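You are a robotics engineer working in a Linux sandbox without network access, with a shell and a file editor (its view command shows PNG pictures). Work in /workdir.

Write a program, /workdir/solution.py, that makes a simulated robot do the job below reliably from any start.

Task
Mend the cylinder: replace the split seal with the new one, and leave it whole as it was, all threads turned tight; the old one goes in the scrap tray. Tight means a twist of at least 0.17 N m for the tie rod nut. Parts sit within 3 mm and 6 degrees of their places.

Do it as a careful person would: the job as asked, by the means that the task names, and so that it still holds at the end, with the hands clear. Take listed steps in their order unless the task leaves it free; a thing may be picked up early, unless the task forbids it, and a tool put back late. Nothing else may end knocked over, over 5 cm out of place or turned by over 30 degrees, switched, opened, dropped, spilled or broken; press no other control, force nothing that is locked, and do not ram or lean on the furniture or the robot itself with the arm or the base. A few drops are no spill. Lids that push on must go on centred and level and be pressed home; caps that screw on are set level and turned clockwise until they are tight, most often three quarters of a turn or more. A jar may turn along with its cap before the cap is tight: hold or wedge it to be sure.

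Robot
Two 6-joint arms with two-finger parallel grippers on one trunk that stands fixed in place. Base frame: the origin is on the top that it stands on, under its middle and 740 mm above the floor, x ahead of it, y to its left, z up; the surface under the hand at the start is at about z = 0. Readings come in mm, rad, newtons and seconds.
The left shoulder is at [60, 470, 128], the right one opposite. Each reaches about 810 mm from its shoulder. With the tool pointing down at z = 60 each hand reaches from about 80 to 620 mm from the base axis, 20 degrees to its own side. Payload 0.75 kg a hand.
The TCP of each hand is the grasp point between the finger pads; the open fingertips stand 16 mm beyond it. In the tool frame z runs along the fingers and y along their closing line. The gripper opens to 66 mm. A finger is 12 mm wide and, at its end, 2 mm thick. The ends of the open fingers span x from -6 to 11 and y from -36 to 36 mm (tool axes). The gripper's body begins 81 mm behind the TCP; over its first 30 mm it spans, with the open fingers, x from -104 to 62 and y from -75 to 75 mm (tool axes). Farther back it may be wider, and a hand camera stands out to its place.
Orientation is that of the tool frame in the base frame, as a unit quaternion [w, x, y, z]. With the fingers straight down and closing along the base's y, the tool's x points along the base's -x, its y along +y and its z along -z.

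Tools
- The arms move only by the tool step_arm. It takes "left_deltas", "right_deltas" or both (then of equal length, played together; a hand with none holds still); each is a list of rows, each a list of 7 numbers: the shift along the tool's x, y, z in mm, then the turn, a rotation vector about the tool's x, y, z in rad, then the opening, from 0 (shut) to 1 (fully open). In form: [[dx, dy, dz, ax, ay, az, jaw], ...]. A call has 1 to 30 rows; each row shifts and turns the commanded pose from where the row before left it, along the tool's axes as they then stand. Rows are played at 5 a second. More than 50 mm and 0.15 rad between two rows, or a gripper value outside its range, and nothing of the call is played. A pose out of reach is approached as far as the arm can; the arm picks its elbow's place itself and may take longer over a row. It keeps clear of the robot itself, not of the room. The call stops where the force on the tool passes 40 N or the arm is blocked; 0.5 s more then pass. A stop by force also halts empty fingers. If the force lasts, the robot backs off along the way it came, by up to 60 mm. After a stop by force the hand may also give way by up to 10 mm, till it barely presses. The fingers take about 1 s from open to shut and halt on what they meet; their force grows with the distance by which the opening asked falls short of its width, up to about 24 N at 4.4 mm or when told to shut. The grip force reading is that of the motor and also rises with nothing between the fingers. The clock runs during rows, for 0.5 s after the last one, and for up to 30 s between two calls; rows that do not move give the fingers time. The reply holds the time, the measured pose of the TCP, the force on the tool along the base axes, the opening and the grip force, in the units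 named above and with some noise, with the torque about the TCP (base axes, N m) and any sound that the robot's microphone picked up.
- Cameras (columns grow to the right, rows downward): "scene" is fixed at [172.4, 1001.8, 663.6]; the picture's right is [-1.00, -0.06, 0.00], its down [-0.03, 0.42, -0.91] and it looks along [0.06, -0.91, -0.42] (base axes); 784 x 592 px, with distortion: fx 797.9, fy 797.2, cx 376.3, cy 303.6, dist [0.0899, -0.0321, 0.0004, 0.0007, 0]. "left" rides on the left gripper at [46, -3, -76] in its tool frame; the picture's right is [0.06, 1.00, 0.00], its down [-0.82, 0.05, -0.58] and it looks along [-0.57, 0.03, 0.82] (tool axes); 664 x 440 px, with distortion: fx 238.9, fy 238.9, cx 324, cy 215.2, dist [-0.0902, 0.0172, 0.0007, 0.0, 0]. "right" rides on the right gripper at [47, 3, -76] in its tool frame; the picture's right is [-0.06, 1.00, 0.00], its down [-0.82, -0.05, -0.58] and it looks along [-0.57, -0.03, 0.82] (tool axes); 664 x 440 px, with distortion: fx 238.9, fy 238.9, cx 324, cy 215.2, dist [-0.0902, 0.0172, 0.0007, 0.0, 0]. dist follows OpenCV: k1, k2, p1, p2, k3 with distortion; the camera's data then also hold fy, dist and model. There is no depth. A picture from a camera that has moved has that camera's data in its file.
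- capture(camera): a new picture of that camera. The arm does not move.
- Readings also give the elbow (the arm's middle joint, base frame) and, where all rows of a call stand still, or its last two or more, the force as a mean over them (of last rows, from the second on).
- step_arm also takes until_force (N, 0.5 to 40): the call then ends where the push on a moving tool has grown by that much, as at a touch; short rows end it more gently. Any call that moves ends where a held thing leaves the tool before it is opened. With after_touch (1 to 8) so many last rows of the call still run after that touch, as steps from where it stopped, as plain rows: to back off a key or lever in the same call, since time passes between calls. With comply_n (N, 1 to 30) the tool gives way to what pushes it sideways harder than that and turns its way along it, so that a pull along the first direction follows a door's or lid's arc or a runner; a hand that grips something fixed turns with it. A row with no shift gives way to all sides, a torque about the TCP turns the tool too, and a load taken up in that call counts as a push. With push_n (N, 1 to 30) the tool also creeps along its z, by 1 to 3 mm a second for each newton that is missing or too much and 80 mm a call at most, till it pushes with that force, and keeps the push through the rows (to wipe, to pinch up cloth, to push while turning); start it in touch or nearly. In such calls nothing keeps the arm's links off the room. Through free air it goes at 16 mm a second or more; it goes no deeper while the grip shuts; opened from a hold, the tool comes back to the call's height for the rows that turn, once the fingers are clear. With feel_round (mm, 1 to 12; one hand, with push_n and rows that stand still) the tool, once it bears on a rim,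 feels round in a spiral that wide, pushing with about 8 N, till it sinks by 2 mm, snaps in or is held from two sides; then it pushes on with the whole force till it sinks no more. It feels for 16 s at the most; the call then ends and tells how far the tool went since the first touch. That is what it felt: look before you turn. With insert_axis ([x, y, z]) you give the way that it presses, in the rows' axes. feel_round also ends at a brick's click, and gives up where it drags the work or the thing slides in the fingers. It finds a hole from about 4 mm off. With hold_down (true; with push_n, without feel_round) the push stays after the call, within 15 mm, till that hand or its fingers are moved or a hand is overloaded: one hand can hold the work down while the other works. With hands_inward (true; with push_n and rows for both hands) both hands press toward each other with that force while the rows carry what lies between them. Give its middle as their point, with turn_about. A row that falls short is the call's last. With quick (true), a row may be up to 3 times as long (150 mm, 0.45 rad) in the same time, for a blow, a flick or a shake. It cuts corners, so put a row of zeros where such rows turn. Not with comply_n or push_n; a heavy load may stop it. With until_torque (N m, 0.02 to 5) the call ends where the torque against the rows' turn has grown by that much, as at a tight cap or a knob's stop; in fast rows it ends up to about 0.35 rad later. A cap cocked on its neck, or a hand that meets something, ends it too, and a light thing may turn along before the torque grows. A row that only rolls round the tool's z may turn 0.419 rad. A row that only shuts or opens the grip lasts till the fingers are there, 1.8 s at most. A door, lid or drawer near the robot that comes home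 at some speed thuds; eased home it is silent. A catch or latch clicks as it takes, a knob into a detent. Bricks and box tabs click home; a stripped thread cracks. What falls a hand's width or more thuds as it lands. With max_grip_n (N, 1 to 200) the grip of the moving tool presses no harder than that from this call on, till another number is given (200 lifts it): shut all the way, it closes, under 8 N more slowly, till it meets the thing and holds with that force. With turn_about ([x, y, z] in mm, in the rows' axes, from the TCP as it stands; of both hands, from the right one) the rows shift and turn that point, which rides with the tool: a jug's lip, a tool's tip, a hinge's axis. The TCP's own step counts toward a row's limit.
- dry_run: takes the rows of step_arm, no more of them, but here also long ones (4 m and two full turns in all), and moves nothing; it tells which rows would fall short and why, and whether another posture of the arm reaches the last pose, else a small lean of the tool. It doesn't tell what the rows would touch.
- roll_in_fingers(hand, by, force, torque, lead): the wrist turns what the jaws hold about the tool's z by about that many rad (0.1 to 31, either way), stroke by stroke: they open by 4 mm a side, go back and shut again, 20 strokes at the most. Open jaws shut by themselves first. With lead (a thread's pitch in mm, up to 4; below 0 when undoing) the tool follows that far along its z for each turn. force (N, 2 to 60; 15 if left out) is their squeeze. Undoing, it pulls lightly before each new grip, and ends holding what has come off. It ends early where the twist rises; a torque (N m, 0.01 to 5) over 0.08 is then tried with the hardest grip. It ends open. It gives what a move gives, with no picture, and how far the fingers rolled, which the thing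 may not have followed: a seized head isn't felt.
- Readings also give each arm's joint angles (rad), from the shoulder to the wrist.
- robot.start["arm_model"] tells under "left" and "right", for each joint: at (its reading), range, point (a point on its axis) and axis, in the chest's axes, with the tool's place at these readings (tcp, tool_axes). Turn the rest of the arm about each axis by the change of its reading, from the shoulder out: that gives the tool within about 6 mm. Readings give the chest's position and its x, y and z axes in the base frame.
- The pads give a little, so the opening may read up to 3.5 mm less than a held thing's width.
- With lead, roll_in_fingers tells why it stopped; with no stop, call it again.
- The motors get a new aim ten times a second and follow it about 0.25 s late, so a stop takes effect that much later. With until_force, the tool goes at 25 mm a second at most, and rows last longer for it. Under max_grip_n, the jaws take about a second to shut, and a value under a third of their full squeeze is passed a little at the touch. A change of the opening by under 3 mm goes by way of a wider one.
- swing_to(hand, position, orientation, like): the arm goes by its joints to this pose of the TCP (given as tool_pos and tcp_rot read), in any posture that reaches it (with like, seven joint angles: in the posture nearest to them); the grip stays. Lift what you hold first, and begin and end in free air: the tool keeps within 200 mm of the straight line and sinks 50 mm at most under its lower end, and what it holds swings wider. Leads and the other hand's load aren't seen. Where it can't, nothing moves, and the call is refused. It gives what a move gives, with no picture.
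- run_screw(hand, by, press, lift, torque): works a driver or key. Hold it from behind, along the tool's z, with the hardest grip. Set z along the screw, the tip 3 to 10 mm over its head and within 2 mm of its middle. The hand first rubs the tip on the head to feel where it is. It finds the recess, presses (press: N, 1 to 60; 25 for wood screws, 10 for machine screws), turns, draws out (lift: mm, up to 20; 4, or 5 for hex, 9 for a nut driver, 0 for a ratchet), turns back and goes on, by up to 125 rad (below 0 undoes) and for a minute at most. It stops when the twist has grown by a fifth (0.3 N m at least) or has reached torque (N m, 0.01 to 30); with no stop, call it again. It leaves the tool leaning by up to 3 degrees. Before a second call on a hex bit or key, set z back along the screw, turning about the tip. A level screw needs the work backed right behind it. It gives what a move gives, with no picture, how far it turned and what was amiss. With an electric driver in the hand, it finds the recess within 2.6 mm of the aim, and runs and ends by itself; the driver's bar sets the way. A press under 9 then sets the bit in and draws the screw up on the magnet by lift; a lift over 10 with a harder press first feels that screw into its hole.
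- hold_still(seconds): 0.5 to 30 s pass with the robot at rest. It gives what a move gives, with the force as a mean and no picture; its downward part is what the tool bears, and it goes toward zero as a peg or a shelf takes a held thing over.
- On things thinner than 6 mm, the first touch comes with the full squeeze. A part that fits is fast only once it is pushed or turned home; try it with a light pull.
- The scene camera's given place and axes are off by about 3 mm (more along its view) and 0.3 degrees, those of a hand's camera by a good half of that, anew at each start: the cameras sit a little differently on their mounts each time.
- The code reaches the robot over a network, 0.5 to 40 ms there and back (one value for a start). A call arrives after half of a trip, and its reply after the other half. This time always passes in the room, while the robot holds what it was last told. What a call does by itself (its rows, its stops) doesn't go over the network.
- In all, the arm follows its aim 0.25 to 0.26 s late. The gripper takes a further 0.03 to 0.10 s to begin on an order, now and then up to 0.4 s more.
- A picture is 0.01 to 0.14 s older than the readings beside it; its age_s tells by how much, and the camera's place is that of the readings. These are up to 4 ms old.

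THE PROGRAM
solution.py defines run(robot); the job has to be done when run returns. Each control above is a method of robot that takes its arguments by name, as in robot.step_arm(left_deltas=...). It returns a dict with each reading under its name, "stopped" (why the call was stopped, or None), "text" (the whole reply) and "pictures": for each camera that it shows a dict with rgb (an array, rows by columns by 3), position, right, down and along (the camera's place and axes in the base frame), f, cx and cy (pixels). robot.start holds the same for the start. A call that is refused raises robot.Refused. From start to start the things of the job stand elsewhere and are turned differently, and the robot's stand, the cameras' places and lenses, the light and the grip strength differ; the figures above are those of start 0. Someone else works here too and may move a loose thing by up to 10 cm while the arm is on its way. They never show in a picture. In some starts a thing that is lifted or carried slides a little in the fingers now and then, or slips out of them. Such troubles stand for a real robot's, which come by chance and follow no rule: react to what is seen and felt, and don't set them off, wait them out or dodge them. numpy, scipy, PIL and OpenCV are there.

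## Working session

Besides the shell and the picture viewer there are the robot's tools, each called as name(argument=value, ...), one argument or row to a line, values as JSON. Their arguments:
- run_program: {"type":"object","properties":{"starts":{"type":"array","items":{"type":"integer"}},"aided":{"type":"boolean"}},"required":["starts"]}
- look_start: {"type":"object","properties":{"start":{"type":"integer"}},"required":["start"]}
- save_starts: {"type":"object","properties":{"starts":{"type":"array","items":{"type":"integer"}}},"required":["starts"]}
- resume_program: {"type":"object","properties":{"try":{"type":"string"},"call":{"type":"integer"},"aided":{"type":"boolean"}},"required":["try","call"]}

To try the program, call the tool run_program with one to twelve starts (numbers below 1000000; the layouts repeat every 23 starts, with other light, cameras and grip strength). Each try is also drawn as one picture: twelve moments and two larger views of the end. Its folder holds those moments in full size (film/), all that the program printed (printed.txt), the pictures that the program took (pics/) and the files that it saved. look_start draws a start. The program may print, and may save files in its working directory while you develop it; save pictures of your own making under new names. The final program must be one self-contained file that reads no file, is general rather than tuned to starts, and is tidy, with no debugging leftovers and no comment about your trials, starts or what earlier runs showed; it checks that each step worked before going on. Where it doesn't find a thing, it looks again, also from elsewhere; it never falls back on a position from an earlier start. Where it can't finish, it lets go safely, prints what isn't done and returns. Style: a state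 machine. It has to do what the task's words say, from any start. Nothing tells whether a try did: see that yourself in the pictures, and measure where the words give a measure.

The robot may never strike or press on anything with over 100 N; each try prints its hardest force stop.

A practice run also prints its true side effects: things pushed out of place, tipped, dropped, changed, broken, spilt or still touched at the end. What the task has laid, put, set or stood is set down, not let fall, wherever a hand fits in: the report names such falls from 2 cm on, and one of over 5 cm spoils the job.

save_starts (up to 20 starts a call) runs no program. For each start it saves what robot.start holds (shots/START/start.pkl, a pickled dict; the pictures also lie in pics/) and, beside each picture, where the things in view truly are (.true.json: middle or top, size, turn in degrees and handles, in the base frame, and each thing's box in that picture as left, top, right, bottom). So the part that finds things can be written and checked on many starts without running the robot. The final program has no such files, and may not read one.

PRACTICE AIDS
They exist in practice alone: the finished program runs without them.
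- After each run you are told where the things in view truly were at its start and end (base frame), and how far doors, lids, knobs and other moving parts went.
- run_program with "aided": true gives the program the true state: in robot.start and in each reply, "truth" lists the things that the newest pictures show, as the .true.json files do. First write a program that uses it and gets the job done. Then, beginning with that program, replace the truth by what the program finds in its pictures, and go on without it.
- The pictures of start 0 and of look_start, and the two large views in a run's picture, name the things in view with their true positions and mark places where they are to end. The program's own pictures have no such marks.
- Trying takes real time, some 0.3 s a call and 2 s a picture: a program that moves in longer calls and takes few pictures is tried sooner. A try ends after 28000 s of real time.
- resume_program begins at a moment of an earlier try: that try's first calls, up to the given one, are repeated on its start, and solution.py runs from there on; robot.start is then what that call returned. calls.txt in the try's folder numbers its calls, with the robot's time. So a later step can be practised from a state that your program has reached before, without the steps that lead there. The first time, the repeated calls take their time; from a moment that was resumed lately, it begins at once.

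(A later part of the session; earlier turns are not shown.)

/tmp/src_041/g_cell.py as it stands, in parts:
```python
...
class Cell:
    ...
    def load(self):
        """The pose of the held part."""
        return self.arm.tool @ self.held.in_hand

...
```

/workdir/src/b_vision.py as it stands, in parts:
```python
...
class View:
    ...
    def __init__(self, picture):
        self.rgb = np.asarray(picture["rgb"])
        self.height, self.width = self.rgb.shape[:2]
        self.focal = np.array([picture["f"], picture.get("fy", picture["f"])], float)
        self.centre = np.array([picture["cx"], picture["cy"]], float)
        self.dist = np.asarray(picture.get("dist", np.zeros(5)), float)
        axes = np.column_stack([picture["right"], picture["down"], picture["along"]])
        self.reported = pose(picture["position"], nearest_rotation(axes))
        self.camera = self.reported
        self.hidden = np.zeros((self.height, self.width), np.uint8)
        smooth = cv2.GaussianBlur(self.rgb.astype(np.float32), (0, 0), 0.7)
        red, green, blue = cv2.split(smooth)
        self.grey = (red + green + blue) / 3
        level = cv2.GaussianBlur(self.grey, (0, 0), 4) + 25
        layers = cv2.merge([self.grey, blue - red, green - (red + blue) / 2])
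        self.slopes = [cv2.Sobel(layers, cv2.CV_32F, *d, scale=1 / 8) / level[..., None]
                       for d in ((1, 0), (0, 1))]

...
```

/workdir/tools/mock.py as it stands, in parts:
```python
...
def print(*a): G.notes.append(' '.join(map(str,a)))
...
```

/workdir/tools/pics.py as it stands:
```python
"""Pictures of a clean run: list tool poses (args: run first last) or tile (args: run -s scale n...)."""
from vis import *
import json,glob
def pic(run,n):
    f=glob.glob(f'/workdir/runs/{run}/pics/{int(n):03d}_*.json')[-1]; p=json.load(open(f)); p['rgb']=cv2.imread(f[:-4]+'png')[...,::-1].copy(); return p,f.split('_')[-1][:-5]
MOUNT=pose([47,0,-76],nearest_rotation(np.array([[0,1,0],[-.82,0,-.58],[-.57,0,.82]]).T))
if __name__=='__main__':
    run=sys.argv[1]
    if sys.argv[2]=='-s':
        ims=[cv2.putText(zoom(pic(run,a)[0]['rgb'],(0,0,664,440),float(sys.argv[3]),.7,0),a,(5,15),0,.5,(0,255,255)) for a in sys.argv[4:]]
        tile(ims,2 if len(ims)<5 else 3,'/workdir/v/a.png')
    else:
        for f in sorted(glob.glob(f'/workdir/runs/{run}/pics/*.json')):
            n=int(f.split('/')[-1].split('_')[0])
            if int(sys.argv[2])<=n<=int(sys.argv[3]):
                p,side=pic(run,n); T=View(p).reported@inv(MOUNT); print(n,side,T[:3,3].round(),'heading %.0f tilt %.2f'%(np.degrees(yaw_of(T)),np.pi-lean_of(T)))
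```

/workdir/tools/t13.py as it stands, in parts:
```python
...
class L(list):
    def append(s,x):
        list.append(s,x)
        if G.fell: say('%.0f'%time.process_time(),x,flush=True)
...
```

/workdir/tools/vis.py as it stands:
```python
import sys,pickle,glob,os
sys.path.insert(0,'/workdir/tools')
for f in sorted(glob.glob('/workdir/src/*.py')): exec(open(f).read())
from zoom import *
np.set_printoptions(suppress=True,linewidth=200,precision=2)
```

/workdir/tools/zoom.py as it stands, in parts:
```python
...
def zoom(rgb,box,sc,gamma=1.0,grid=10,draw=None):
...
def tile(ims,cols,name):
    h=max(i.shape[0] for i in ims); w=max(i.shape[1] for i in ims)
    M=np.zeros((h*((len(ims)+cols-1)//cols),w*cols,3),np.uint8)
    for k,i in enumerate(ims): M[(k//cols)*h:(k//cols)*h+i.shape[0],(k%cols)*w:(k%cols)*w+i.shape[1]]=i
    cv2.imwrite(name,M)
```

View /workdir/runs/041_start37/film.png

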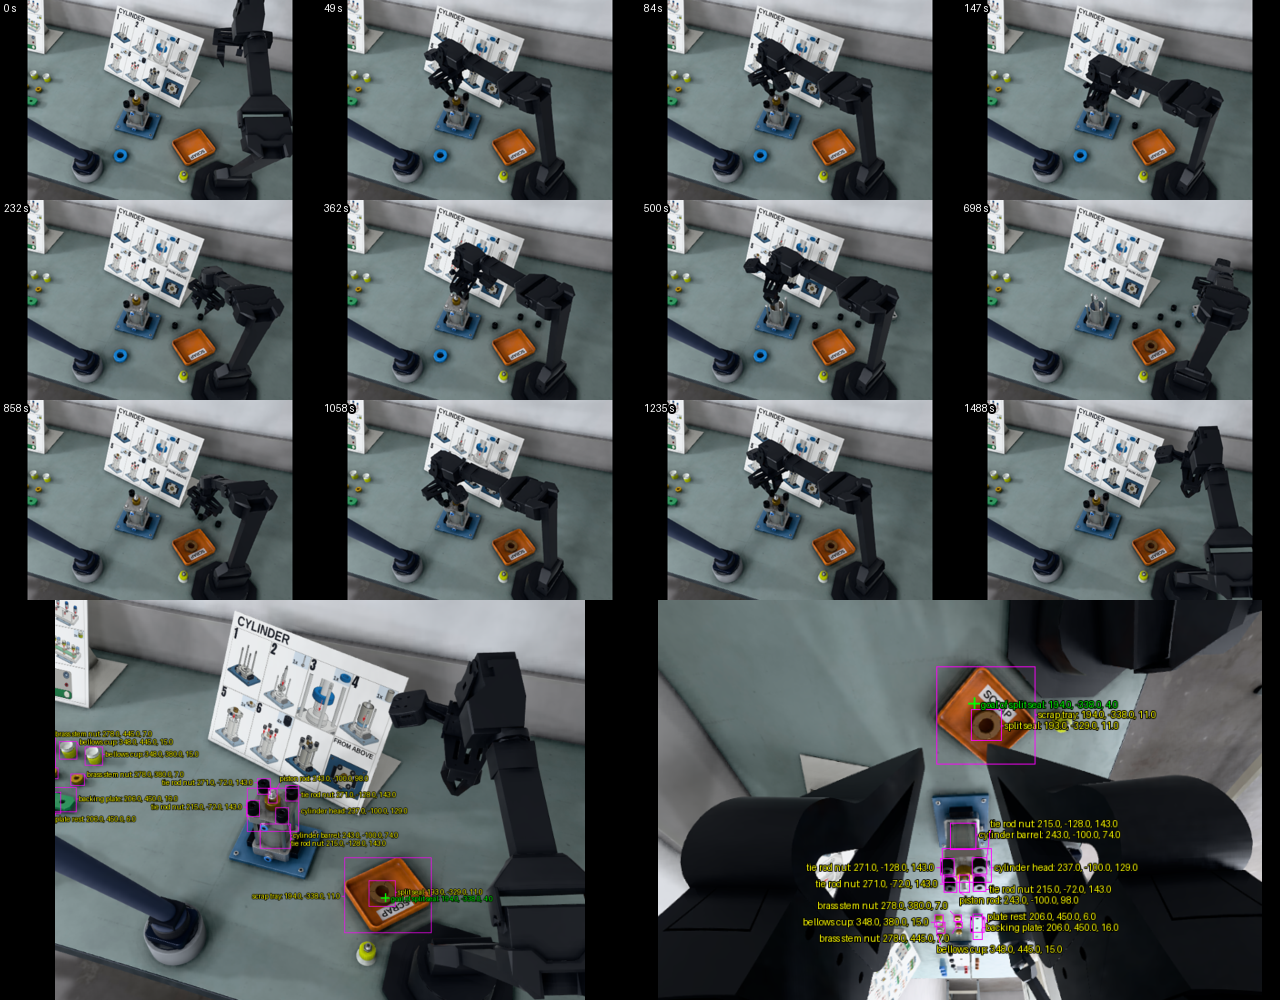

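```bash
cd /workdir/tools; cat > seated.py <<'EOF'
"""Last picture of a clean run in which the blue seal shows at its seat (args: run:cy ...)."""
from pics import *
ims=[]
for a in sys.argv[1:]:
    run,cy=a.split(':'); seat=np.array([243.,float(cy),57.]); best=None
    for f in sorted(glob.glob(f'/workdir/runs/{run}/pics/*.json')):
        n=int(f.split('/')[-1].split('_')[0]); p=json.load(open(f))
        if 'scene' in f: continue
        d=seat-np.array(p['position']); z=d@np.array(p['along'])
        if z<50 or np.linalg.norm(d)>260: continue
        u=p['cx']+p.get('f',p.get('fx'))*(d@np.array(p['right']))/z; v=p['cy']+p.get('f',p.get('fx'))*(d@np.array(p['down']))/z
        if not(80<u<580 and 70<v<370): continue
        im=cv2.imread(f[:-4]+'png'); hsv=cv2.cvtColor(im,cv2.COLOR_BGR2HSV)[int(v)-20:int(v)+20,int(u)-25:int(u)+25]
        blue=((hsv[...,0]>95)&(hsv[...,0]<112)&(hsv[...,1]>170)).mean()
        slant=abs(d[2])/np.linalg.norm(d)
        if blue>.15 and slant<.93: best=(n,im,u,v,blue)
    n,im,u,v,blue=best; print(run,n,round(blue,2))
    ims.append(cv2.putText(zoom(im[...,::-1].copy(),(int(u)-80,int(v)-70,int(u)+80,int(v)+70),2.6,.7,0),f'{run} #{n}',(5,15),0,.5,(0,255,255)))
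tile(ims,3,'/workdir/v/a.png')
EOF
python3 seated.py 041_start37:-100 041_start40:0 041_start43:-100 041_start45:-100 041_start253:0 041_start35:-100; cat zoom.py; grep -n "left the tool\|stopped" ../runs/041_start37/calls.txt | head -20; head -5 ../runs/041_start37/calls.txt
```

```text
041_start37 998 0.32
041_start40 463 0.35
041_start43 450 0.32
041_start45 980 0.21
041_start253 448 0.18
041_start35 396 0.29
import cv2, numpy as np
def zoom(rgb,box,sc,gamma=1.0,grid=10,draw=None):
    l,t,r,b=box
    im=(255*(rgb[t:b,l:r]/255.)**gamma).astype(np.uint8)
    im=cv2.resize(im,None,fx=sc,fy=sc,interpolation=cv2.INTER_CUBIC)[:,:,::-1].copy()
    f=lambda u,v:(int(round(((u-l)+.5)*sc-.5)),int(round(((v-t)+.5)*sc-.5)))
    if grid:
        for u in range((l//grid+1)*grid,r,grid):
            cv2.line(im,f(u,t),f(u,t+1.5),(0,255,255),1)
            if u%(2*grid)==0: cv2.putText(im,str(u),(f(u,t)[0]-12,22),0,.4,(0,255,255))
            for v in range((t//grid+1)*grid,b,grid): cv2.circle(im,f(u,v),1,(0,255,255),-1)
        for v in range((t//grid+1)*grid,b,grid):
            if v%(2*grid)==0: cv2.putText(im,str(v),(0,f(l,v)[1]+4),0,.4,(0,255,255))
    for pts,col in (draw or []):
        for u,v in pts:
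            if np.isfinite(u+v) and abs(u)<5000 and abs(v)<5000: cv2.circle(im,f(u,v),1,col,-1)
    return im
def tile(ims,cols,name):
    h=max(i.shape[0] for i in ims); w=max(i.shape[1] for i in ims)
    M=np.zeros((h*((len(ims)+cols-1)//cols),w*cols,3),np.uint8)
    for k,i in enumerate(ims): M[(k//cols)*h:(k//cols)*h+i.shape[0],(k%cols)*w:(k%cols)*w+i.shape[1]]=i
    cv2.imwrite(name,M)
1 4.0 s step_arm
2 7.9 s step_arm
3 8.0 s capture
4 11.6 s step_arm
5 11.6 s capture
```

View /workdir/v/a.png

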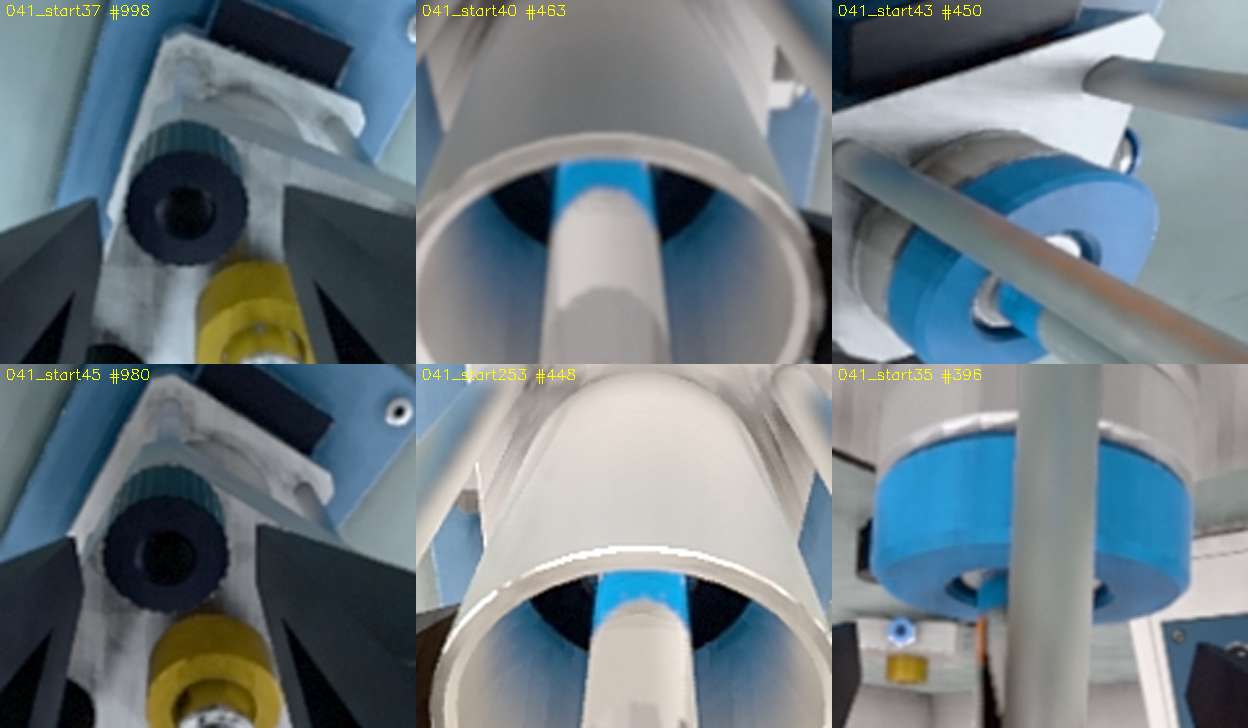

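```bash
cd /workdir/tools; sed -i 's/if blue>.15 and slant<.93/if blue>.15 and slant<.6 and n<520/' seated.py; python3 seated.py 041_start37:-100 041_start40:0 041_start43:-100 041_start45:-100 041_start253:0 041_start36:-100
```

```text
041_start37 438 0.5
041_start40 422 0.83
041_start43 422 0.37
041_start45 397 0.27
041_start253 403 0.21
041_start36 409 0.38
```

View /workdir/v/a.png

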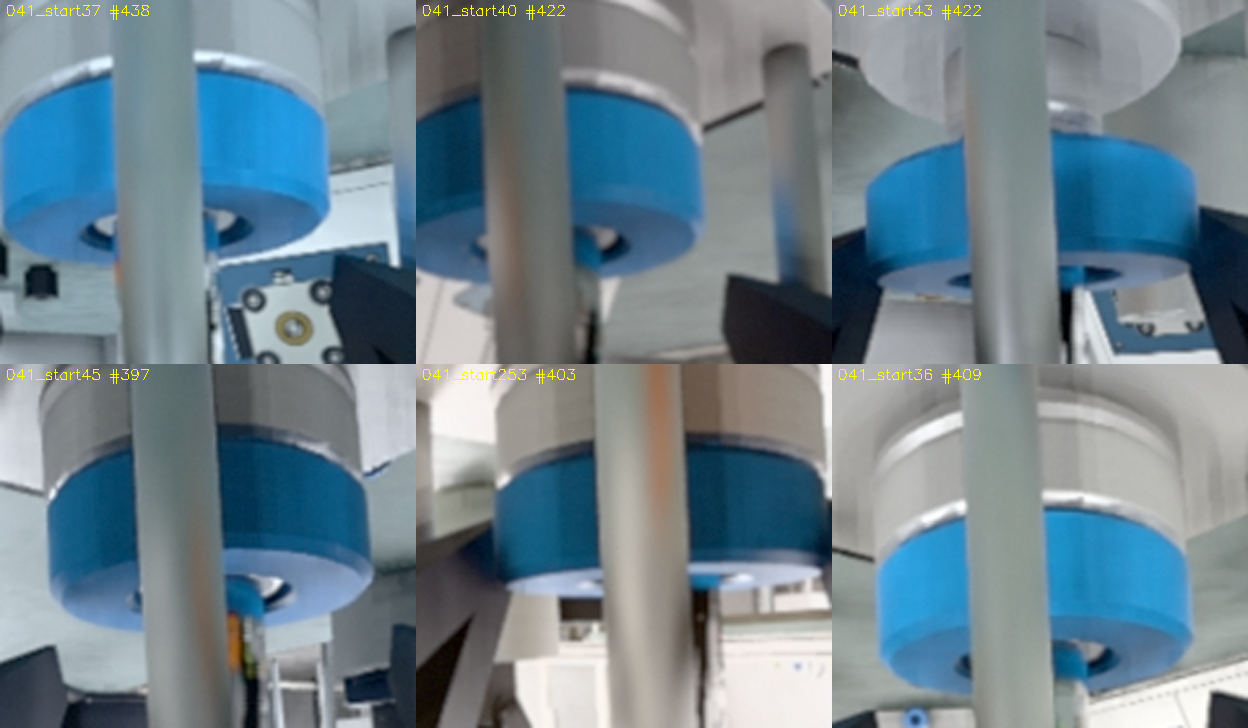

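```bash
cd /workdir/tools; python3 pics.py 041_start37 255 520 | awk '{printf "%s | ", $0; if (NR%2==0) print ""}'
```

```text
271 right [ 269. -133.  196.] heading -145 tilt 0.08 | 274 right [ 401. -380.   53.] heading -27 tilt 0.10 | 
280 right [ 401. -380.   72.] heading -27 tilt 0.07 | 283 right [ 243. -104.  200.] heading 53 tilt 0.22 | 
285 right [ 244. -105.  173.] heading 52 tilt 0.22 | 288 right [ 245. -104.  151.] heading 52 tilt 0.23 | 
297 right [ 243. -106.  174.] heading 52 tilt 0.21 | 300 right [ 242. -107.  201.] heading 53 tilt 0.21 | 
302 right [ 242. -105.  233.] heading 53 tilt 0.20 | 305 right [ 412. -502.   61.] heading -17 tilt 0.20 | 
310 right [ 413. -504.   89.] heading -18 tilt 0.22 | 313 right [ 241. -103.  198.] heading 80 tilt 0.16 | 
316 right [ 244. -104.  174.] heading 80 tilt 0.17 | 318 right [ 244. -104.  139.] heading 79 tilt 0.18 | 
323 right [ 244. -102.  107.] heading 79 tilt 0.18 | 327 right [ 243. -102.  134.] heading 79 tilt 0.17 | 
329 right [ 243. -102.  179.] heading 79 tilt 0.18 | 336 right [ 212. -160.  273.] heading 54 tilt 0.08 | 
339 right [ 243. -101.  207.] heading 80 tilt 0.18 | 342 right [ 242. -102.  173.] heading 80 tilt 0.18 | 
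344 right [ 244. -102.  141.] heading 79 tilt 0.18 | 348 right [ 244. -102.  109.] heading 78 tilt 0.17 | 
352 right [ 243. -102.  137.] heading 79 tilt 0.16 | 354 right [ 243. -103.  181.] heading 79 tilt 0.17 | 
356 right [ 242. -104.  270.] heading 81 tilt 0.16 | 358 right [ 298. -551.   93.] heading -33 tilt 0.14 | 
364 right [ 300. -558.  128.] heading -33 tilt 0.14 | 368 right [215. -79. 196.] heading -53 tilt 0.94 | 
370 right [225. -95. 136.] heading -54 tilt 0.94 | 372 right [ 241. -109.   83.] heading -55 tilt 0.93 | 
376 right [ 240. -109.   65.] heading -55 tilt 0.94 | 384 right [ 239. -109.   79.] heading -55 tilt 0.95 | 
386 right [ 237. -106.  133.] heading -54 tilt 0.93 | 388 right [ 239. -106.  206.] heading -54 tilt 0.93 | 
391 right [ 203. -334.   83.] heading 124 tilt 0.68 | 396 right [ 199. -328.   91.] heading 125 tilt 0.68 | 
400 right [ 99. -92.  78.] heading 96 tilt 1.01 | 402 right [102. -95.  45.] heading 96 tilt 1.02 | 
413 right [ 99. -93.  70.] heading 96 tilt 1.03 | 417 right [ 242. -107.  203.] heading -53 tilt 0.96 | 
420 right [ 241. -107.  192.] heading -54 tilt 0.94 | 425 right [ 239. -106.  133.] heading -54 tilt 0.94 | 
429 right [ 239. -109.   85.] heading -55 tilt 0.94 | 434 right [ 239. -108.   66.] heading -54 tilt 0.95 | 
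438 right [ 239. -109.   81.] heading -54 tilt 0.94 | 443 right [ 301. -555.  134.] heading -32 tilt 0.13 | 
445 right [ 301. -556.  101.] heading -33 tilt 0.12 | 452 right [ 301. -557.  108.] heading -33 tilt 0.13 | 
454 right [ 243. -103.  264.] heading 81 tilt 0.15 | 456 right [ 243. -102.  249.] heading 81 tilt 0.17 | 
460 right [ 243. -102.  185.] heading 80 tilt 0.18 | 463 right [ 244. -101.  144.] heading 79 tilt 0.18 | 
467 right [ 244. -101.  108.] heading 79 tilt 0.18 | 471 right [ 245. -102.  141.] heading 80 tilt 0.18 | 
476 right [ 416. -498.   92.] heading -17 tilt 0.23 | 478 right [ 416. -500.   61.] heading -18 tilt 0.22 | 
487 right [ 414. -502.   79.] heading -17 tilt 0.23 | 490 right [ 242. -104.  236.] heading 44 tilt 0.22 | 
492 right [ 244. -106.  221.] heading 44 tilt 0.22 | 497 right [ 244. -106.  206.] heading 44 tilt 0.22 | 
501 right [ 244. -105.  187.] heading 44 tilt 0.23 | 504 right [ 245. -105.  153.] heading 44 tilt 0.23 | 
509 right [ 244. -104.  177.] heading 44 tilt 0.22 | 513 right [ 264. -249.   85.] heading -12 tilt 0.09 | 
515 right [ 266. -250.   47.] heading -13 tilt 0.07 | 
```

```bash
cd /workdir/tools; python3 pics.py 041_start37 520 860 | awk '{printf "%s | ", $0; if (NR%2==0) print ""}' | sed 's/right//g; s/heading/h/g; s/tilt/t/g; s/  */ /g'; python3 pics.py 041_start37 -s 0.62 323 327 329 336 339 348
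```

```text
525 [ 265. -250. 70.] h -13 t 0.06 | 527 [272. -79. 199.] h 52 t 0.08 | 
529 [270. -76. 179.] h 51 t 0.09 | 534 [271. -77. 170.] h 51 t 0.09 | 
580 [271. -78. 181.] h 147 t 0.08 | 585 [ 336. -337. 82.] h -44 t 0.08 | 
587 [ 338. -336. 46.] h -45 t 0.07 | 594 [ 337. -337. 69.] h -45 t 0.08 | 
596 [ 215. -131. 196.] h 54 t 0.08 | 598 [ 215. -133. 176.] h 54 t 0.09 | 
604 [ 214. -133. 169.] h 54 t 0.09 | 645 [ 216. -136. 178.] h -40 t 0.08 | 
649 [ 327. -406. 82.] h -0 t 0.09 | 652 [ 322. -406. 45.] h -0 t 0.08 | 
666 [ 261. -420. 270.] h 3 t 0.08 | 669 [ 342. -438. 86.] h -89 t 0.69 | 
671 [ 341. -439. 49.] h -85 t 0.68 | 682 [ 341. -441. 53.] h -86 t 0.68 | 
685 [ 342. -403. 58.] h 93 t 1.01 | 691 [ 345. -403. 77.] h 92 t 1.07 | 
694 [ 327. -396. 82.] h 88 t 0.06 | 696 [ 327. -396. 46.] h 88 t 0.07 | 
703 [ 327. -396. 67.] h 89 t 0.08 | 705 [215. -75. 191.] h 58 t 0.13 | 
707 [216. -76. 168.] h 57 t 0.13 | 712 [216. -75. 168.] h 57 t 0.15 | 
753 [220. -79. 179.] h 12 t 0.08 | 757 [ 398. -379. 79.] h -26 t 0.10 | 
759 [ 402. -380. 46.] h -27 t 0.08 | 765 [ 401. -380. 66.] h -27 t 0.08 | 
767 [ 273. -131. 194.] h 47 t 0.08 | 769 [ 272. -131. 175.] h 47 t 0.08 | 
774 [ 270. -132. 169.] h 47 t 0.08 | 820 [ 270. -134. 178.] h -9 t 0.09 | 
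824 [272. -78. 207.] h 52 t 0.08 | 826 [271. -77. 178.] h 51 t 0.09 | 
853 [270. -78. 179.] h 32 t 0.08 | 857 [ 214. -133. 201.] h 54 t 0.08 | 
859 [ 214. -133. 179.] h 54 t 0.08 | 
```

View /workdir/v/a.png

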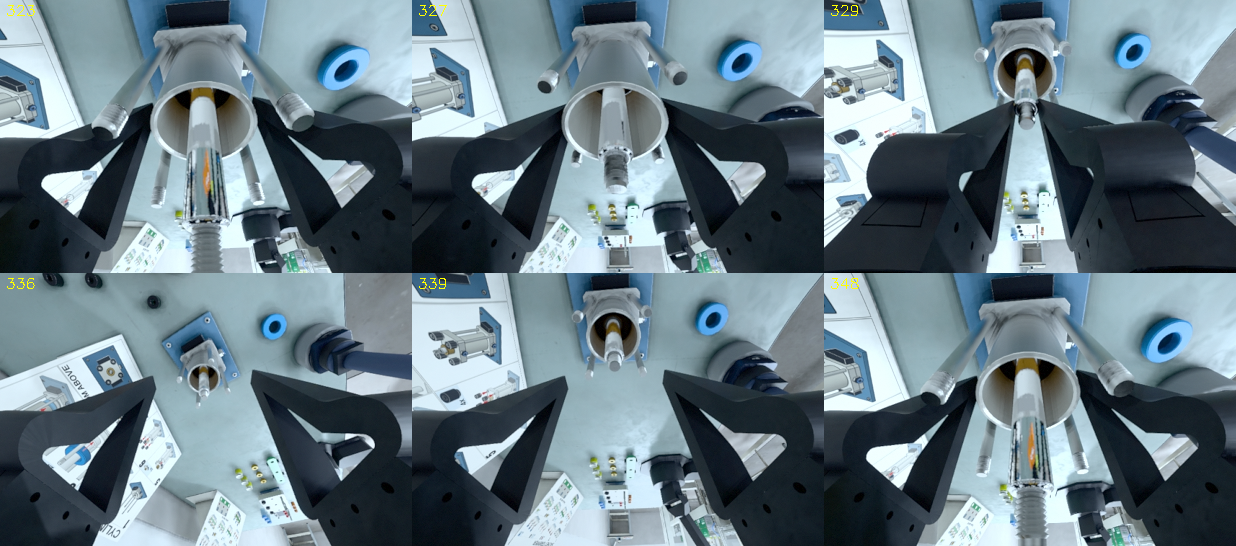

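```bash
cd /workdir/tools; python3 pics.py 041_start37 -s 0.62 652 666 669 682 691 696; for s in 39 43; do echo == $s; python3 pics.py 041_start$s 480 830 | awk '{gsub(/[\[\]]/," "); if ($5+0<130) printf "%s(%d,%d,%d) ", $1,$3,$4,$5} END{print ""}'; done
```

```text
== 39
483(375,-154,83) 485(372,-155,46) 497(376,-154,69) 561(314,-244,80) 563(313,-242,45) 569(314,-243,64) 624(391,-228,81) 626(387,-224,46) 633(389,-227,62) 687(362,-305,79) 689(360,-300,45) 695(361,-302,65) 
== 43
480(443,-418,67) 487(444,-421,82) 513(89,-174,88) 515(93,-174,51) 524(93,-171,74) 584(351,-231,81) 586(351,-232,50) 591(351,-233,69) 648(354,-311,87) 650(355,-311,49) 655(357,-311,71) 711(323,-386,82) 713(325,-384,51) 720(327,-387,71) 
```

View /workdir/v/a.png

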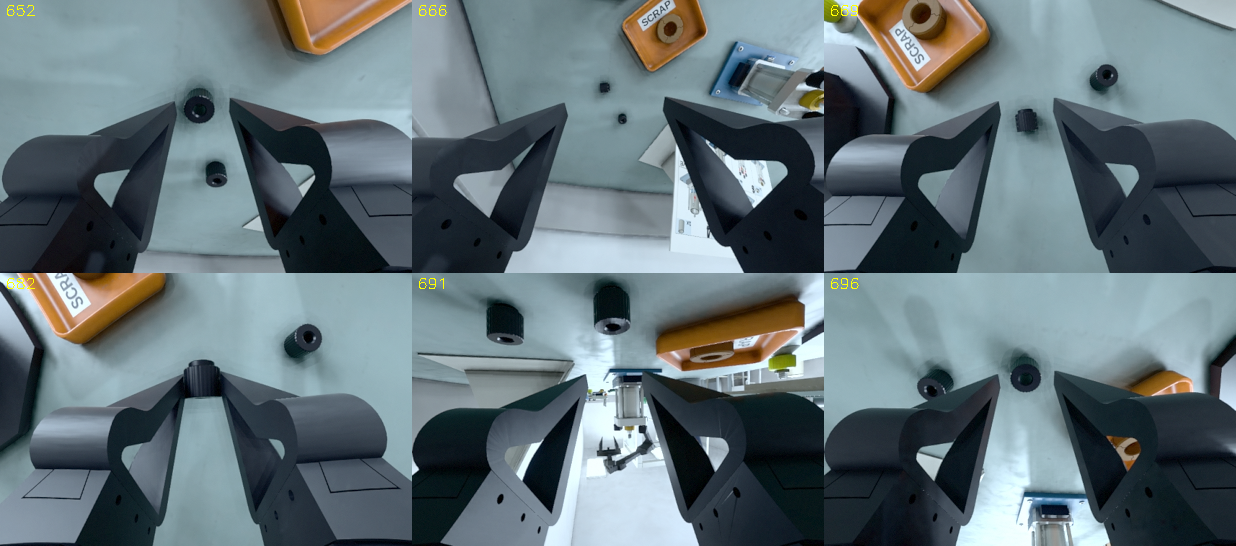

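```bash
cd /workdir/tools; for s in 39 43; do echo == $s; python3 pics.py 041_start$s 20 1100 | awk '{gsub(/[\[\]]/," "); printf "%s(%d,%d,%d) ", $1,$3,$4,$5} END{print ""}'; done; grep -n "mm apart" -B14 -A4 ../solution.py
```

```text
== 39
20(250,-60,276) 25(277,-74,201) 28(275,-76,172) 81(274,-79,195) 85(377,-157,55) 91(373,-155,68) 95(218,-133,201) 97(219,-135,180) 1002(271,-75,188) 1006(219,-129,192) 1008(220,-133,168) 1025(216,-131,177) 1029(218,-77,210) 1031(221,-76,176) 1055(219,-75,179) 1059(274,-133,203) 1061(274,-133,179) 1081(273,-131,178) 145(219,-132,195) 149(318,-246,55) 154(312,-241,68) 158(219,-76,210) 160(219,-76,175) 211(221,-79,190) 214(390,-229,52) 220(388,-224,69) 223(275,-133,203) 225(275,-134,179) 270(273,-133,195) 273(357,-303,54) 278(360,-302,74) 282(246,-103,201) 284(248,-105,173) 287(247,-104,151) 291(248,-105,173) 293(248,-104,199) 295(248,-106,235) 297(444,-448,59) 303(452,-450,85) 306(244,-103,198) 308(247,-103,168) 310(247,-102,136) 314(246,-103,104) 318(247,-102,129) 321(246,-103,175) 323(247,-103,268) 325(391,-64,92) 330(388,-61,117) 335(216,-73,209) 337(231,-86,146) 339(243,-98,92) 341(242,-97,75) 345(243,-98,86) 347(240,-94,139) 349(240,-97,215) 353(241,-391,73) 358(243,-394,84) 361(96,-170,70) 363(96,-167,38) 368(97,-166,63) 373(242,-96,215) 375(242,-97,202) 381(243,-97,146) 386(243,-96,95) 394(243,-97,75) 398(243,-96,91) 404(386,-60,139) 406(391,-64,104) 414(389,-61,104) 416(247,-103,271) 418(247,-104,249) 426(246,-103,183) 430(245,-103,137) 436(246,-102,103) 440(246,-102,136) 444(447,-451,94) 446(449,-447,61) 457(448,-450,74) 459(250,-102,234) 461(247,-103,214) 465(248,-105,204) 471(248,-104,184) 474(248,-104,150) 478(249,-105,174) 483(375,-154,83) 485(372,-155,46) 497(376,-154,69) 499(273,-75,204) 501(278,-76,180) 505(276,-75,166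) 555(275,-79,175) 561(314,-244,80) 563(313,-242,45) 569(314,-243,64) 571(219,-133,194) 573(221,-133,175) 578(220,-133,163) 619(224,-134,175) 624(391,-228,81) 626(387,-224,46) 633(389,-227,62) 635(219,-77,196) 637(222,-77,175) 640(220,-76,165) 682(221,-80,176) 687(362,-305,79) 689(360,-300,45) 695(361,-302,65) 697(277,-133,196) 699(273,-133,175) 706(275,-132,166) 751(246,-189,272) 754(272,-75,206) 756(276,-75,178) 799(281,-79,174) 803(220,-132,202) 805(220,-134,178) 826(218,-132,176) 830(219,-79,211) 832(220,-77,178) 850(218,-75,178) 854(275,-132,199) 856(274,-133,177) 874(273,-131,177) 878(274,-77,211) 880(276,-77,179) 898(272,-75,175) 902(220,-133,200) 904(221,-133,175) 923(218,-133,177) 928(218,-77,208) 930(221,-77,177) 947(217,-75,176) 951(276,-132,202) 953(275,-132,176) 978(275,-132,176) 982(274,-78,212) 984(274,-76,178) 
== 43
20(235,-49,283) 25(263,-67,205) 28(267,-68,183) 81(266,-68,196) 85(93,-173,52) 91(91,-172,75) 94(210,-123,208) 96(209,-124,182) 1018(267,-124,183) 145(210,-122,202) 149(354,-232,57) 154(352,-229,75) 158(205,-69,211) 160(210,-65,185) 211(209,-66,201) 215(352,-312,59) 220(356,-311,76) 223(266,-124,210) 225(264,-121,181) 270(268,-123,196) 273(323,-386,54) 279(327,-386,72) 282(237,-95,206) 284(238,-96,180) 291(237,-95,159) 295(237,-96,179) 298(237,-97,209) 300(238,-98,244) 302(439,-417,67) 307(446,-422,90) 310(238,-93,207) 312(237,-94,175) 315(238,-95,144) 322(238,-94,112) 326(238,-95,139) 328(239,-96,186) 330(237,-96,276) 333(365,-146,103) 338(368,-145,132) 342(208,-67,201) 344(222,-78,141) 346(231,-93,80) 351(230,-92,64) 356(229,-91,76) 358(229,-91,130) 360(230,-90,204) 363(225,-270,77) 369(222,-267,81) 372(83,-78,74) 374(84,-78,45) 379(83,-81,65) 383(409,-557,49) 388(411,-555,68) 391(402,-567,74) 393(397,-569,36) 406(400,-571,59) 409(232,-89,204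) 411(233,-90,189) 415(231,-93,135) 422(230,-92,84) 428(229,-92,65) 432(230,-91,81) 437(368,-144,149) 439(367,-143,108) 450(368,-144,116) 453(236,-96,274) 455(239,-92,263) 460(237,-96,194) 467(239,-94,149) 470(239,-94,113) 474(238,-94,147) 478(448,-418,102) 480(443,-418,67) 487(444,-421,82) 489(235,-98,243) 491(237,-97,226) 494(239,-98,213) 498(237,-95,190) 504(238,-96,159) 508(237,-95,185) 513(89,-174,88) 515(93,-174,51) 524(93,-171,74) 526(266,-66,206) 528(266,-66,179) 532(267,-66,172) 580(266,-71,182) 584(351,-231,81) 586(351,-232,50) 591(351,-233,69) 593(210,-123,200) 595(210,-123,179) 598(209,-123,171) 645(181,-184,277) 648(354,-311,87) 650(355,-311,49) 655(357,-311,71) 657(209,-66,203) 660(211,-67,178) 664(209,-67,174) 707(210,-66,185) 711(323,-386,82) 713(325,-384,51) 720(327,-387,71) 722(267,-123,196) 724(266,-124,178) 726(266,-124,170) 769(265,-122,179) 773(265,-68,212) 775(265,-68,181) 801(265,-67,184) 805(209,-120,202) 807(208,-123,181) 820(209,-123,180) 824(206,-69,214) 826(210,-68,184) 838(211,-67,182) 842(265,-124,205) 844(265,-123,183) 855(267,-123,182) 859(264,-67,215) 861(266,-68,182) 880(265,-67,180) 884(209,-121,206) 886(208,-123,181) 898(211,-124,183) 902(206,-68,215) 904(208,-68,183) 916(209,-67,179) 920(265,-124,205) 922(266,-122,186) 938(266,-124,182) 942(262,-67,217) 944(265,-68,184) 955(266,-68,179) 959(206,-123,205) 961(210,-125,182) 975(210,-124,184) 979(206,-67,215) 981(208,-66,186) 992(211,-68,182) 997(264,-120,209) 999(267,-126,180) 
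1999-        arm.relax(nut.grip(nut.pose, yaw_of(arm.tool)))
2000-        arm.roll(twist - arm.twist)
2001-        arm.set_jaw(0)
2002-        self.check_grip(nut)
2003-
2004-    def turn(self, nut, angle, **options):
2005-        """Turns the gripped nut, clockwise for a positive angle. Tells how far it has gone along its thread."""
2006-        turned = self.cell.arm.roll(angle, **options)
2007-        self.check_grip(nut)
2008-        return turned * PITCH / (2 * np.pi)
2009-
2010-    def check_grip(self, nut):
2011-        if not self.cell.holds(nut):
2012-            nut.note_fall()
2013:            raise Trouble(f"the fingers are {self.cell.arm.opening:.0f} mm apart, not on the {nut.name}")
2014-
2015-    def unscrew(self):
2016-        cell, nut = self.cell, self.part
2017-        self.reach_in(nut)
```

```bash
cd /workdir; sed -n '/def run_down\|def screw_on\|def tighten/,$p' solution.py | head -150; ls runs/038_start235; tail -30 runs/038_start235/log.txt | cut -c1-220
```

```text
    def tighten(self):
        """Turns a nut in small steps until the twist is enough or has stopped growing, or the pads skid off it."""
        cell, nut = self.cell, self.part
        self.reach_in(nut)
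        arm, twists = cell.arm, []
        self.regrip(nut, -1.5)
        while arm.twist < self.SWING - 0.15 and sum(twist > 0.16 for twist in twists) < 8:
            self.turn(nut, 0.1, pause=3)
            twists.append(arm.moment @ -arm.tool[:3, 2])
            if sum(twists[-2:]) / 2 > self.ENOUGH or arm.opening < nut.kind.width - 1.6:
                break
        arm.set_jaw(nut.kind.opening)
        self.draw_back(nut)
        if sum(sorted(twists)[-2:]) / 2 < self.TIGHT:
            return self.setback(f"the twist on the {nut.name} has only reached {max(twists):.2f} N m",
                                State.TIGHTEN if max(twists) > 0.16 else State.SCREW)
        nut.rounds -= 1
        return State.CHOOSE

    # Working at the bench

    def park(self):
        cell, part, arm = self.cell, self.part, self.cell.arm
        spot, heading = self.planner.parking(part)
        part.misses.append(heading)
        cell.travel(part.lowered_on(spot + Z * 25, heading))
        cell.sight()
        arm.move(part.lowered_on(spot - Z * 5, heading), 5, touching=True)
        hull = apply(cell.load, part.hull)
        if hull[:, 2].min() > 7:
            cell.fixtures.add(hull)
            raise Trouble(f"the {part.name} does not come down on the bench")
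        cell.let_go(Where.ON_BENCH, part.at_rest(cell.load), wide_opening(part))
        self.distrust_grip = False
        part.misses.clear()
        cell.rise(part.clear + 25)
        if not cell.see_standing([cell.sight()], part, 60):
            part.where = Where.LOST
        return State.CHOOSE

    def scrap(self):
        cell, seal, arm = self.cell, self.part, self.cell.arm
        grip = self.planner.at_tray(seal, arm)

        def goal(height):
            return seal.lowered_on(cell.tray[:3, 3] + Z * (TRAY_FLOOR + height), grip.heading, grip.tilt)
        cell.travel(goal(40))
        if not cell.tray_is_there(cell.sight()):
            if not any(cell.see_tray([view], cell.tray, 200) for view in self.views_around(cell.tray)):
                raise Trouble("the scrap tray is not found")
            return self.setback("the scrap tray has been moved", State.LIFT)
        arm.move(goal(1), 5, touching=True)
        cell.let_go(Where.SCRAPPED, cell.load, FULL_OPENING)
        cell.rise(45)
        if not cell.see_in_tray(cell.sight(), seal):
            seal.where = Where.LOST
        return State.CHOOSE

    def fetch(self):
        cell, part = self.cell, self.part
        grip = len(part.misses) < 2 and self.planner.fetching(part, part.pose) or self.planner.shifting(part)
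        if not grip:
            part.where = Where.LOST
            raise Trouble(f"neither hand can get at the {part.name}")
        arm, planned, pad = grip.arm, part.pose, part.hold(part.pose)[1]

        def goal(height):
            turned = wrapped(azimuth(part.pose) - azimuth(planned)) if lying(planned) else 0
            return raised(part.grip(part.pose, grip.heading + turned, grip.tilt), height)
        cell.use(arm)
        arm.set_jaw(grip.opening)
        part.misses.append(grip.heading)
        for approach, height in ((cell.travel, part.clear + 35), (lambda tool: arm.move(tool, 8), part.clear)):
            approach(goal(height))
            if not cell.see_standing([cell.sight()], part, 130):
                part.where = Where.LOST
                return self.setback(f"the {part.name} is not seen where it was", State.CHOOSE)
            if apart(part.pose, planned) > MOVED or part.pose[:3, 2] @ planned[:3, 2] < 0.95:
                return self.setback(f"the {part.name} is not as it was last seen", State.CHOOSE)
        arm.settle(goal(part.clear), pad, (0.9, 0.9, 6))
        self.descend(goal(0), part)
        arm.settle(goal(0), pad, (0.7, 0.7, 2))
        cell.take(part)
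        part.misses.clear()
        return State.LIFT

    # Ending

    def recover(self):
        cell, part, arm = self.cell, self.part, self.cell.arm
        if not self.surveyed:
            return State.SURVEY
        arm.relax()
        self.distrust_grip = bool(cell.held) and cell.holds(part)
        if self.distrust_grip:
            return State.LIFT
        if cell.held:
            cell.lose()
        arm.set_jaw(max(arm.jaw, part.kind.opening))
        height = OVER_ROD if apart(arm.tool, cell.cylinder) < 50 else 70
        arm.move(raised(arm.tool, max(0, height - arm.tool[2, 3])), 8, touching=True)
        return State.CHOOSE

    def give_up(self):
        """Frees the hand. The rest of the job goes on if it does not hang on this part."""
        cell, part = self.cell, self.part
        if cell.held and cell.holds(part) and not (cell.load_is_over_seat and cell.load_rise < part.kind.gates[0]):
            self.park()
        elif cell.held:
            cell.lose()
        elif part:
            cell.arm.set_jaw(max(cell.arm.jaw, part.kind.opening))
        return State.CHOOSE if part and self.can_do_without(part) else State.FINISH

    def can_do_without(self, part):
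        if part.kind is NUT_KIND:
            return part.where is not Where.MOUNTED or self.old_seal.where is not Where.MOUNTED
        return part is self.old_seal and apart(part.pose, part.home) > 60

    def finish(self):
        if not self.surveyed:
            print("Not done: the cylinder has not been touched.")
            return State.DONE
        work = dict(reversed(self.pending()))
        if work:
            print("Not done: " + ", ".join(f"{part.name} ({state.name.lower()})" for part, state in work.items()))
        else:
            print("The cylinder has its new seal and is whole and tight; the split seal is in the scrap tray.")
        for arm in self.cell.arms:
            self.cell.withdraw(arm)
        return State.DONE


def run(robot):
    Job(robot).run()
calls.txt
film
film.png
log.txt
pics
printed.txt
replies.txt
solution.py
state0.pkl
state118.pkl
state120.pkl
state127.pkl
state17.pkl
state172.pkl
state174.pkl
state182.pkl
state226.pkl
state228.pkl
state236.pkl
state250.pkl
state256.pkl
state263.pkl
state278.pkl
state283.pkl
state288.pkl
state290.pkl
state302.pkl
state308.pkl
state315.pkl
state331.pkl
state337.pkl
state345.pkl
state363.pkl
state365.pkl
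state373.pkl
state387.pkl
state389.pkl
state417.pkl
state427.pkl
state429.pkl
state458.pkl
state468.pkl
state470.pkl
state490.pkl
state501.pkl
state503.pkl
state517.pkl
state561.pkl
state570.pkl
state572.pkl
state581.pkl
state619.pkl
state62.pkl
state634.pkl
state636.pkl
state64.pkl
state644.pkl
state684.pkl
state694.pkl
state696.pkl
state705.pkl
state72.pkl
state743.pkl
state786.pkl
state802.pkl
state820.pkl
state836.pkl
state857.pkl
state873.pkl
state892.pkl
state908.pkl
state928.pkl
state945.pkl
state968.pkl
state985.pkl
view12.pkl
view120.pkl
view122.pkl
view127.pkl
view130.pkl
view132.pkl
view14.pkl
view16.pkl
view174.pkl
view177.pkl
view182.pkl
view185.pkl
view187.pkl
view20.pkl
view22.pkl
view228.pkl
view231.pkl
view236.pkl
view240.pkl
view242.pkl
view246.pkl
view252.pkl
view254.pkl
view256.pkl
view258.pkl
view263.pkl
view266.pkl
view268.pkl
view270.pkl
view276.pkl
view280.pkl
view282.pkl
view290.pkl
view293.pkl
view295.pkl
view297.pkl
view300.pkl
view304.pkl
view306.pkl
view308.pkl
view310.pkl
view315.pkl
view319.pkl
view321.pkl
view323.pkl
view329.pkl
view333.pkl
view335.pkl
view337.pkl
view340.pkl
view345.pkl
view348.pkl
view350.pkl
view365.pkl
view368.pkl
view373.pkl
view376.pkl
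view378.pkl
view389.pkl
view392.pkl
view394.pkl
view400.pkl
view403.pkl
view412.pkl
view416.pkl
view421.pkl
view423.pkl
view429.pkl
view431.pkl
view433.pkl
view438.pkl
view447.pkl
view453.pkl
view457.pkl
view461.pkl
view463.pkl
view470.pkl
view472.pkl
view474.pkl
view478.pkl
view482.pkl
view485.pkl
view489.pkl
view493.pkl
view495.pkl
view5.pkl
view503.pkl
view505.pkl
view507.pkl
view515.pkl
view560.pkl
view564.pkl
view566.pkl
view572.pkl
view574.pkl
view576.pkl
view579.pkl
view618.pkl
view622.pkl
view624.pkl
view636.pkl
view638.pkl
view64.pkl
view640.pkl
view642.pkl
view67.pkl
view683.pkl
view688.pkl
view690.pkl
view696.pkl
view699.pkl
view7.pkl
view701.pkl
view703.pkl
view72.pkl
view742.pkl
view746.pkl
view748.pkl
view75.pkl
view77.pkl
view785.pkl
view789.pkl
view791.pkl
view801.pkl
view805.pkl
view807.pkl
view819.pkl
view823.pkl
view825.pkl
view835.pkl
view839.pkl
view841.pkl
view856.pkl
view860.pkl
view862.pkl
view872.pkl
view876.pkl
view878.pkl
view891.pkl
view895.pkl
view897.pkl
view9.pkl
view907.pkl
view911.pkl
view913.pkl
view927.pkl
view931.pkl
view933.pkl
view944.pkl
view948.pkl
view950.pkl
view967.pkl
view971.pkl
view973.pkl
view984.pkl
  sight 944 r 0.86/417 fix [ 0.   0.   0.1  0.   0.1 -0. ] at [ 215.2 -129.3  180. ]
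== TIGHTEN third nut call 945 t 1427.9 cpu 58
  travel r 946 947 [214.9 -72.1 205. ] heading 69 q [1.21, 0.23, 1.34, -0.02, 1.57, 0.02] miss [ 0.  -1.   4.6]
  sight 948 r 0.86/352 fix [-0.   0.1  0.  -0.  -0.1  0.1] at [214.9 -73.1 209.6]
  sight 950 r 0.85/371 fix [ 0.1 -0.   0.3 -0.  -0.1 -0. ] at [216.6 -72.5 179.6]
  settle True 2 [-0.5  0.5 -1.8 -0.  -0.1  0.1]
  move 953 z 159.0 miss [ 1.8 -0.1  1.3 -0.  -0.1 -0.2] F [1.3 2.6 5.8]
  settle True 4 [ 0.3  0.  -1.2  0.2 -0.2  0. ]
  roll 961 0.10 0.09 M 0.04 w 21.2 g 33.3 [215.1 -65.  159.3]
  roll 962 0.10 0.09 M 0.20 w 21.1 g 33.1 [214.9 -65.  159.3]
  roll 963 0.10 0.10 M 0.30 w 20.9 g 33.1 [214.9 -64.9 159.3]
  roll 964 0.10 0.09 M 0.33 w 21.0 g 33.3 [215.4 -65.7 159.4]
  move 966 z 178.0 miss [-1.   0.7 -1.1 -0.1 -0.2 -1. ] F [-0.5 -1.5 -7.3]
  sight 967 r 0.79/207 fix [ 0.1  0.1 -0.1  0.   0.   0.1] at [214.  -71.3 176.9]
== TIGHTEN fourth nut call 968 t 1454.2 cpu 58
  travel r 969 970 [ 271.1 -127.9  205. ] heading 59 q [1.02, 0.16, 1.46, -0.01, 1.54, 0.02] miss [ 1.6  0.8 -2.6]
  sight 971 r 0.88/374 fix [ 0.1 -0.1 -0.1  0.1  0.1 -0. ] at [ 272.8 -127.2  202.3]
  sight 973 r 0.87/396 fix [-0.3  0.1 -0.2 -0.   0.1  0. ] at [ 270.9 -128.3  179.4]
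  settle True 0 [-0.2 -0.4  1.4 -0.2 -0.   0.1]
  move 974 z 159.0 miss [ 0.7 -1.3 -0.7  0.1 -0.1  0. ] F [0.8 0.9 5. ]
  settle True 1 [-0.1 -0.5 -1.8  0.1  0.   0.1]
  roll 979 0.10 0.09 M 0.16 w 20.9 g 33.1 [ 270.9 -121.1  157.8]
  roll 980 0.10 0.08 M 0.29 w 21.1 g 32.7 [ 270.7 -121.1  157.9]
  roll 981 0.10 0.10 M 0.33 w 21.2 g 33.0 [ 271.3 -121.6  158.1]
  move 983 z 178.0 miss [-0.7 -1.1 -1.6 -0.2  0.1 -1.6] F [-0.3 -1.3 -7.6]
  sight 984 r 0.89/447 fix [0.2 0.3 0.1 0.1 0.  0.1] at [ 270.6 -128.7  176.5]
== FINISH fourth nut call 985 t 1474.0 cpu 59
   PRINT The cylinder has its new seal and is whole and tight; the split seal is in the scrap tray.
  travel r 985 986 [ 251.4 -408.3  300. ] heading 90 q [0.3, -0.51, 1.8, 0.0, 1.85, -1.24] miss [-2.6 -2.7  2.2]
END 986 1477.5 58.848658955
```

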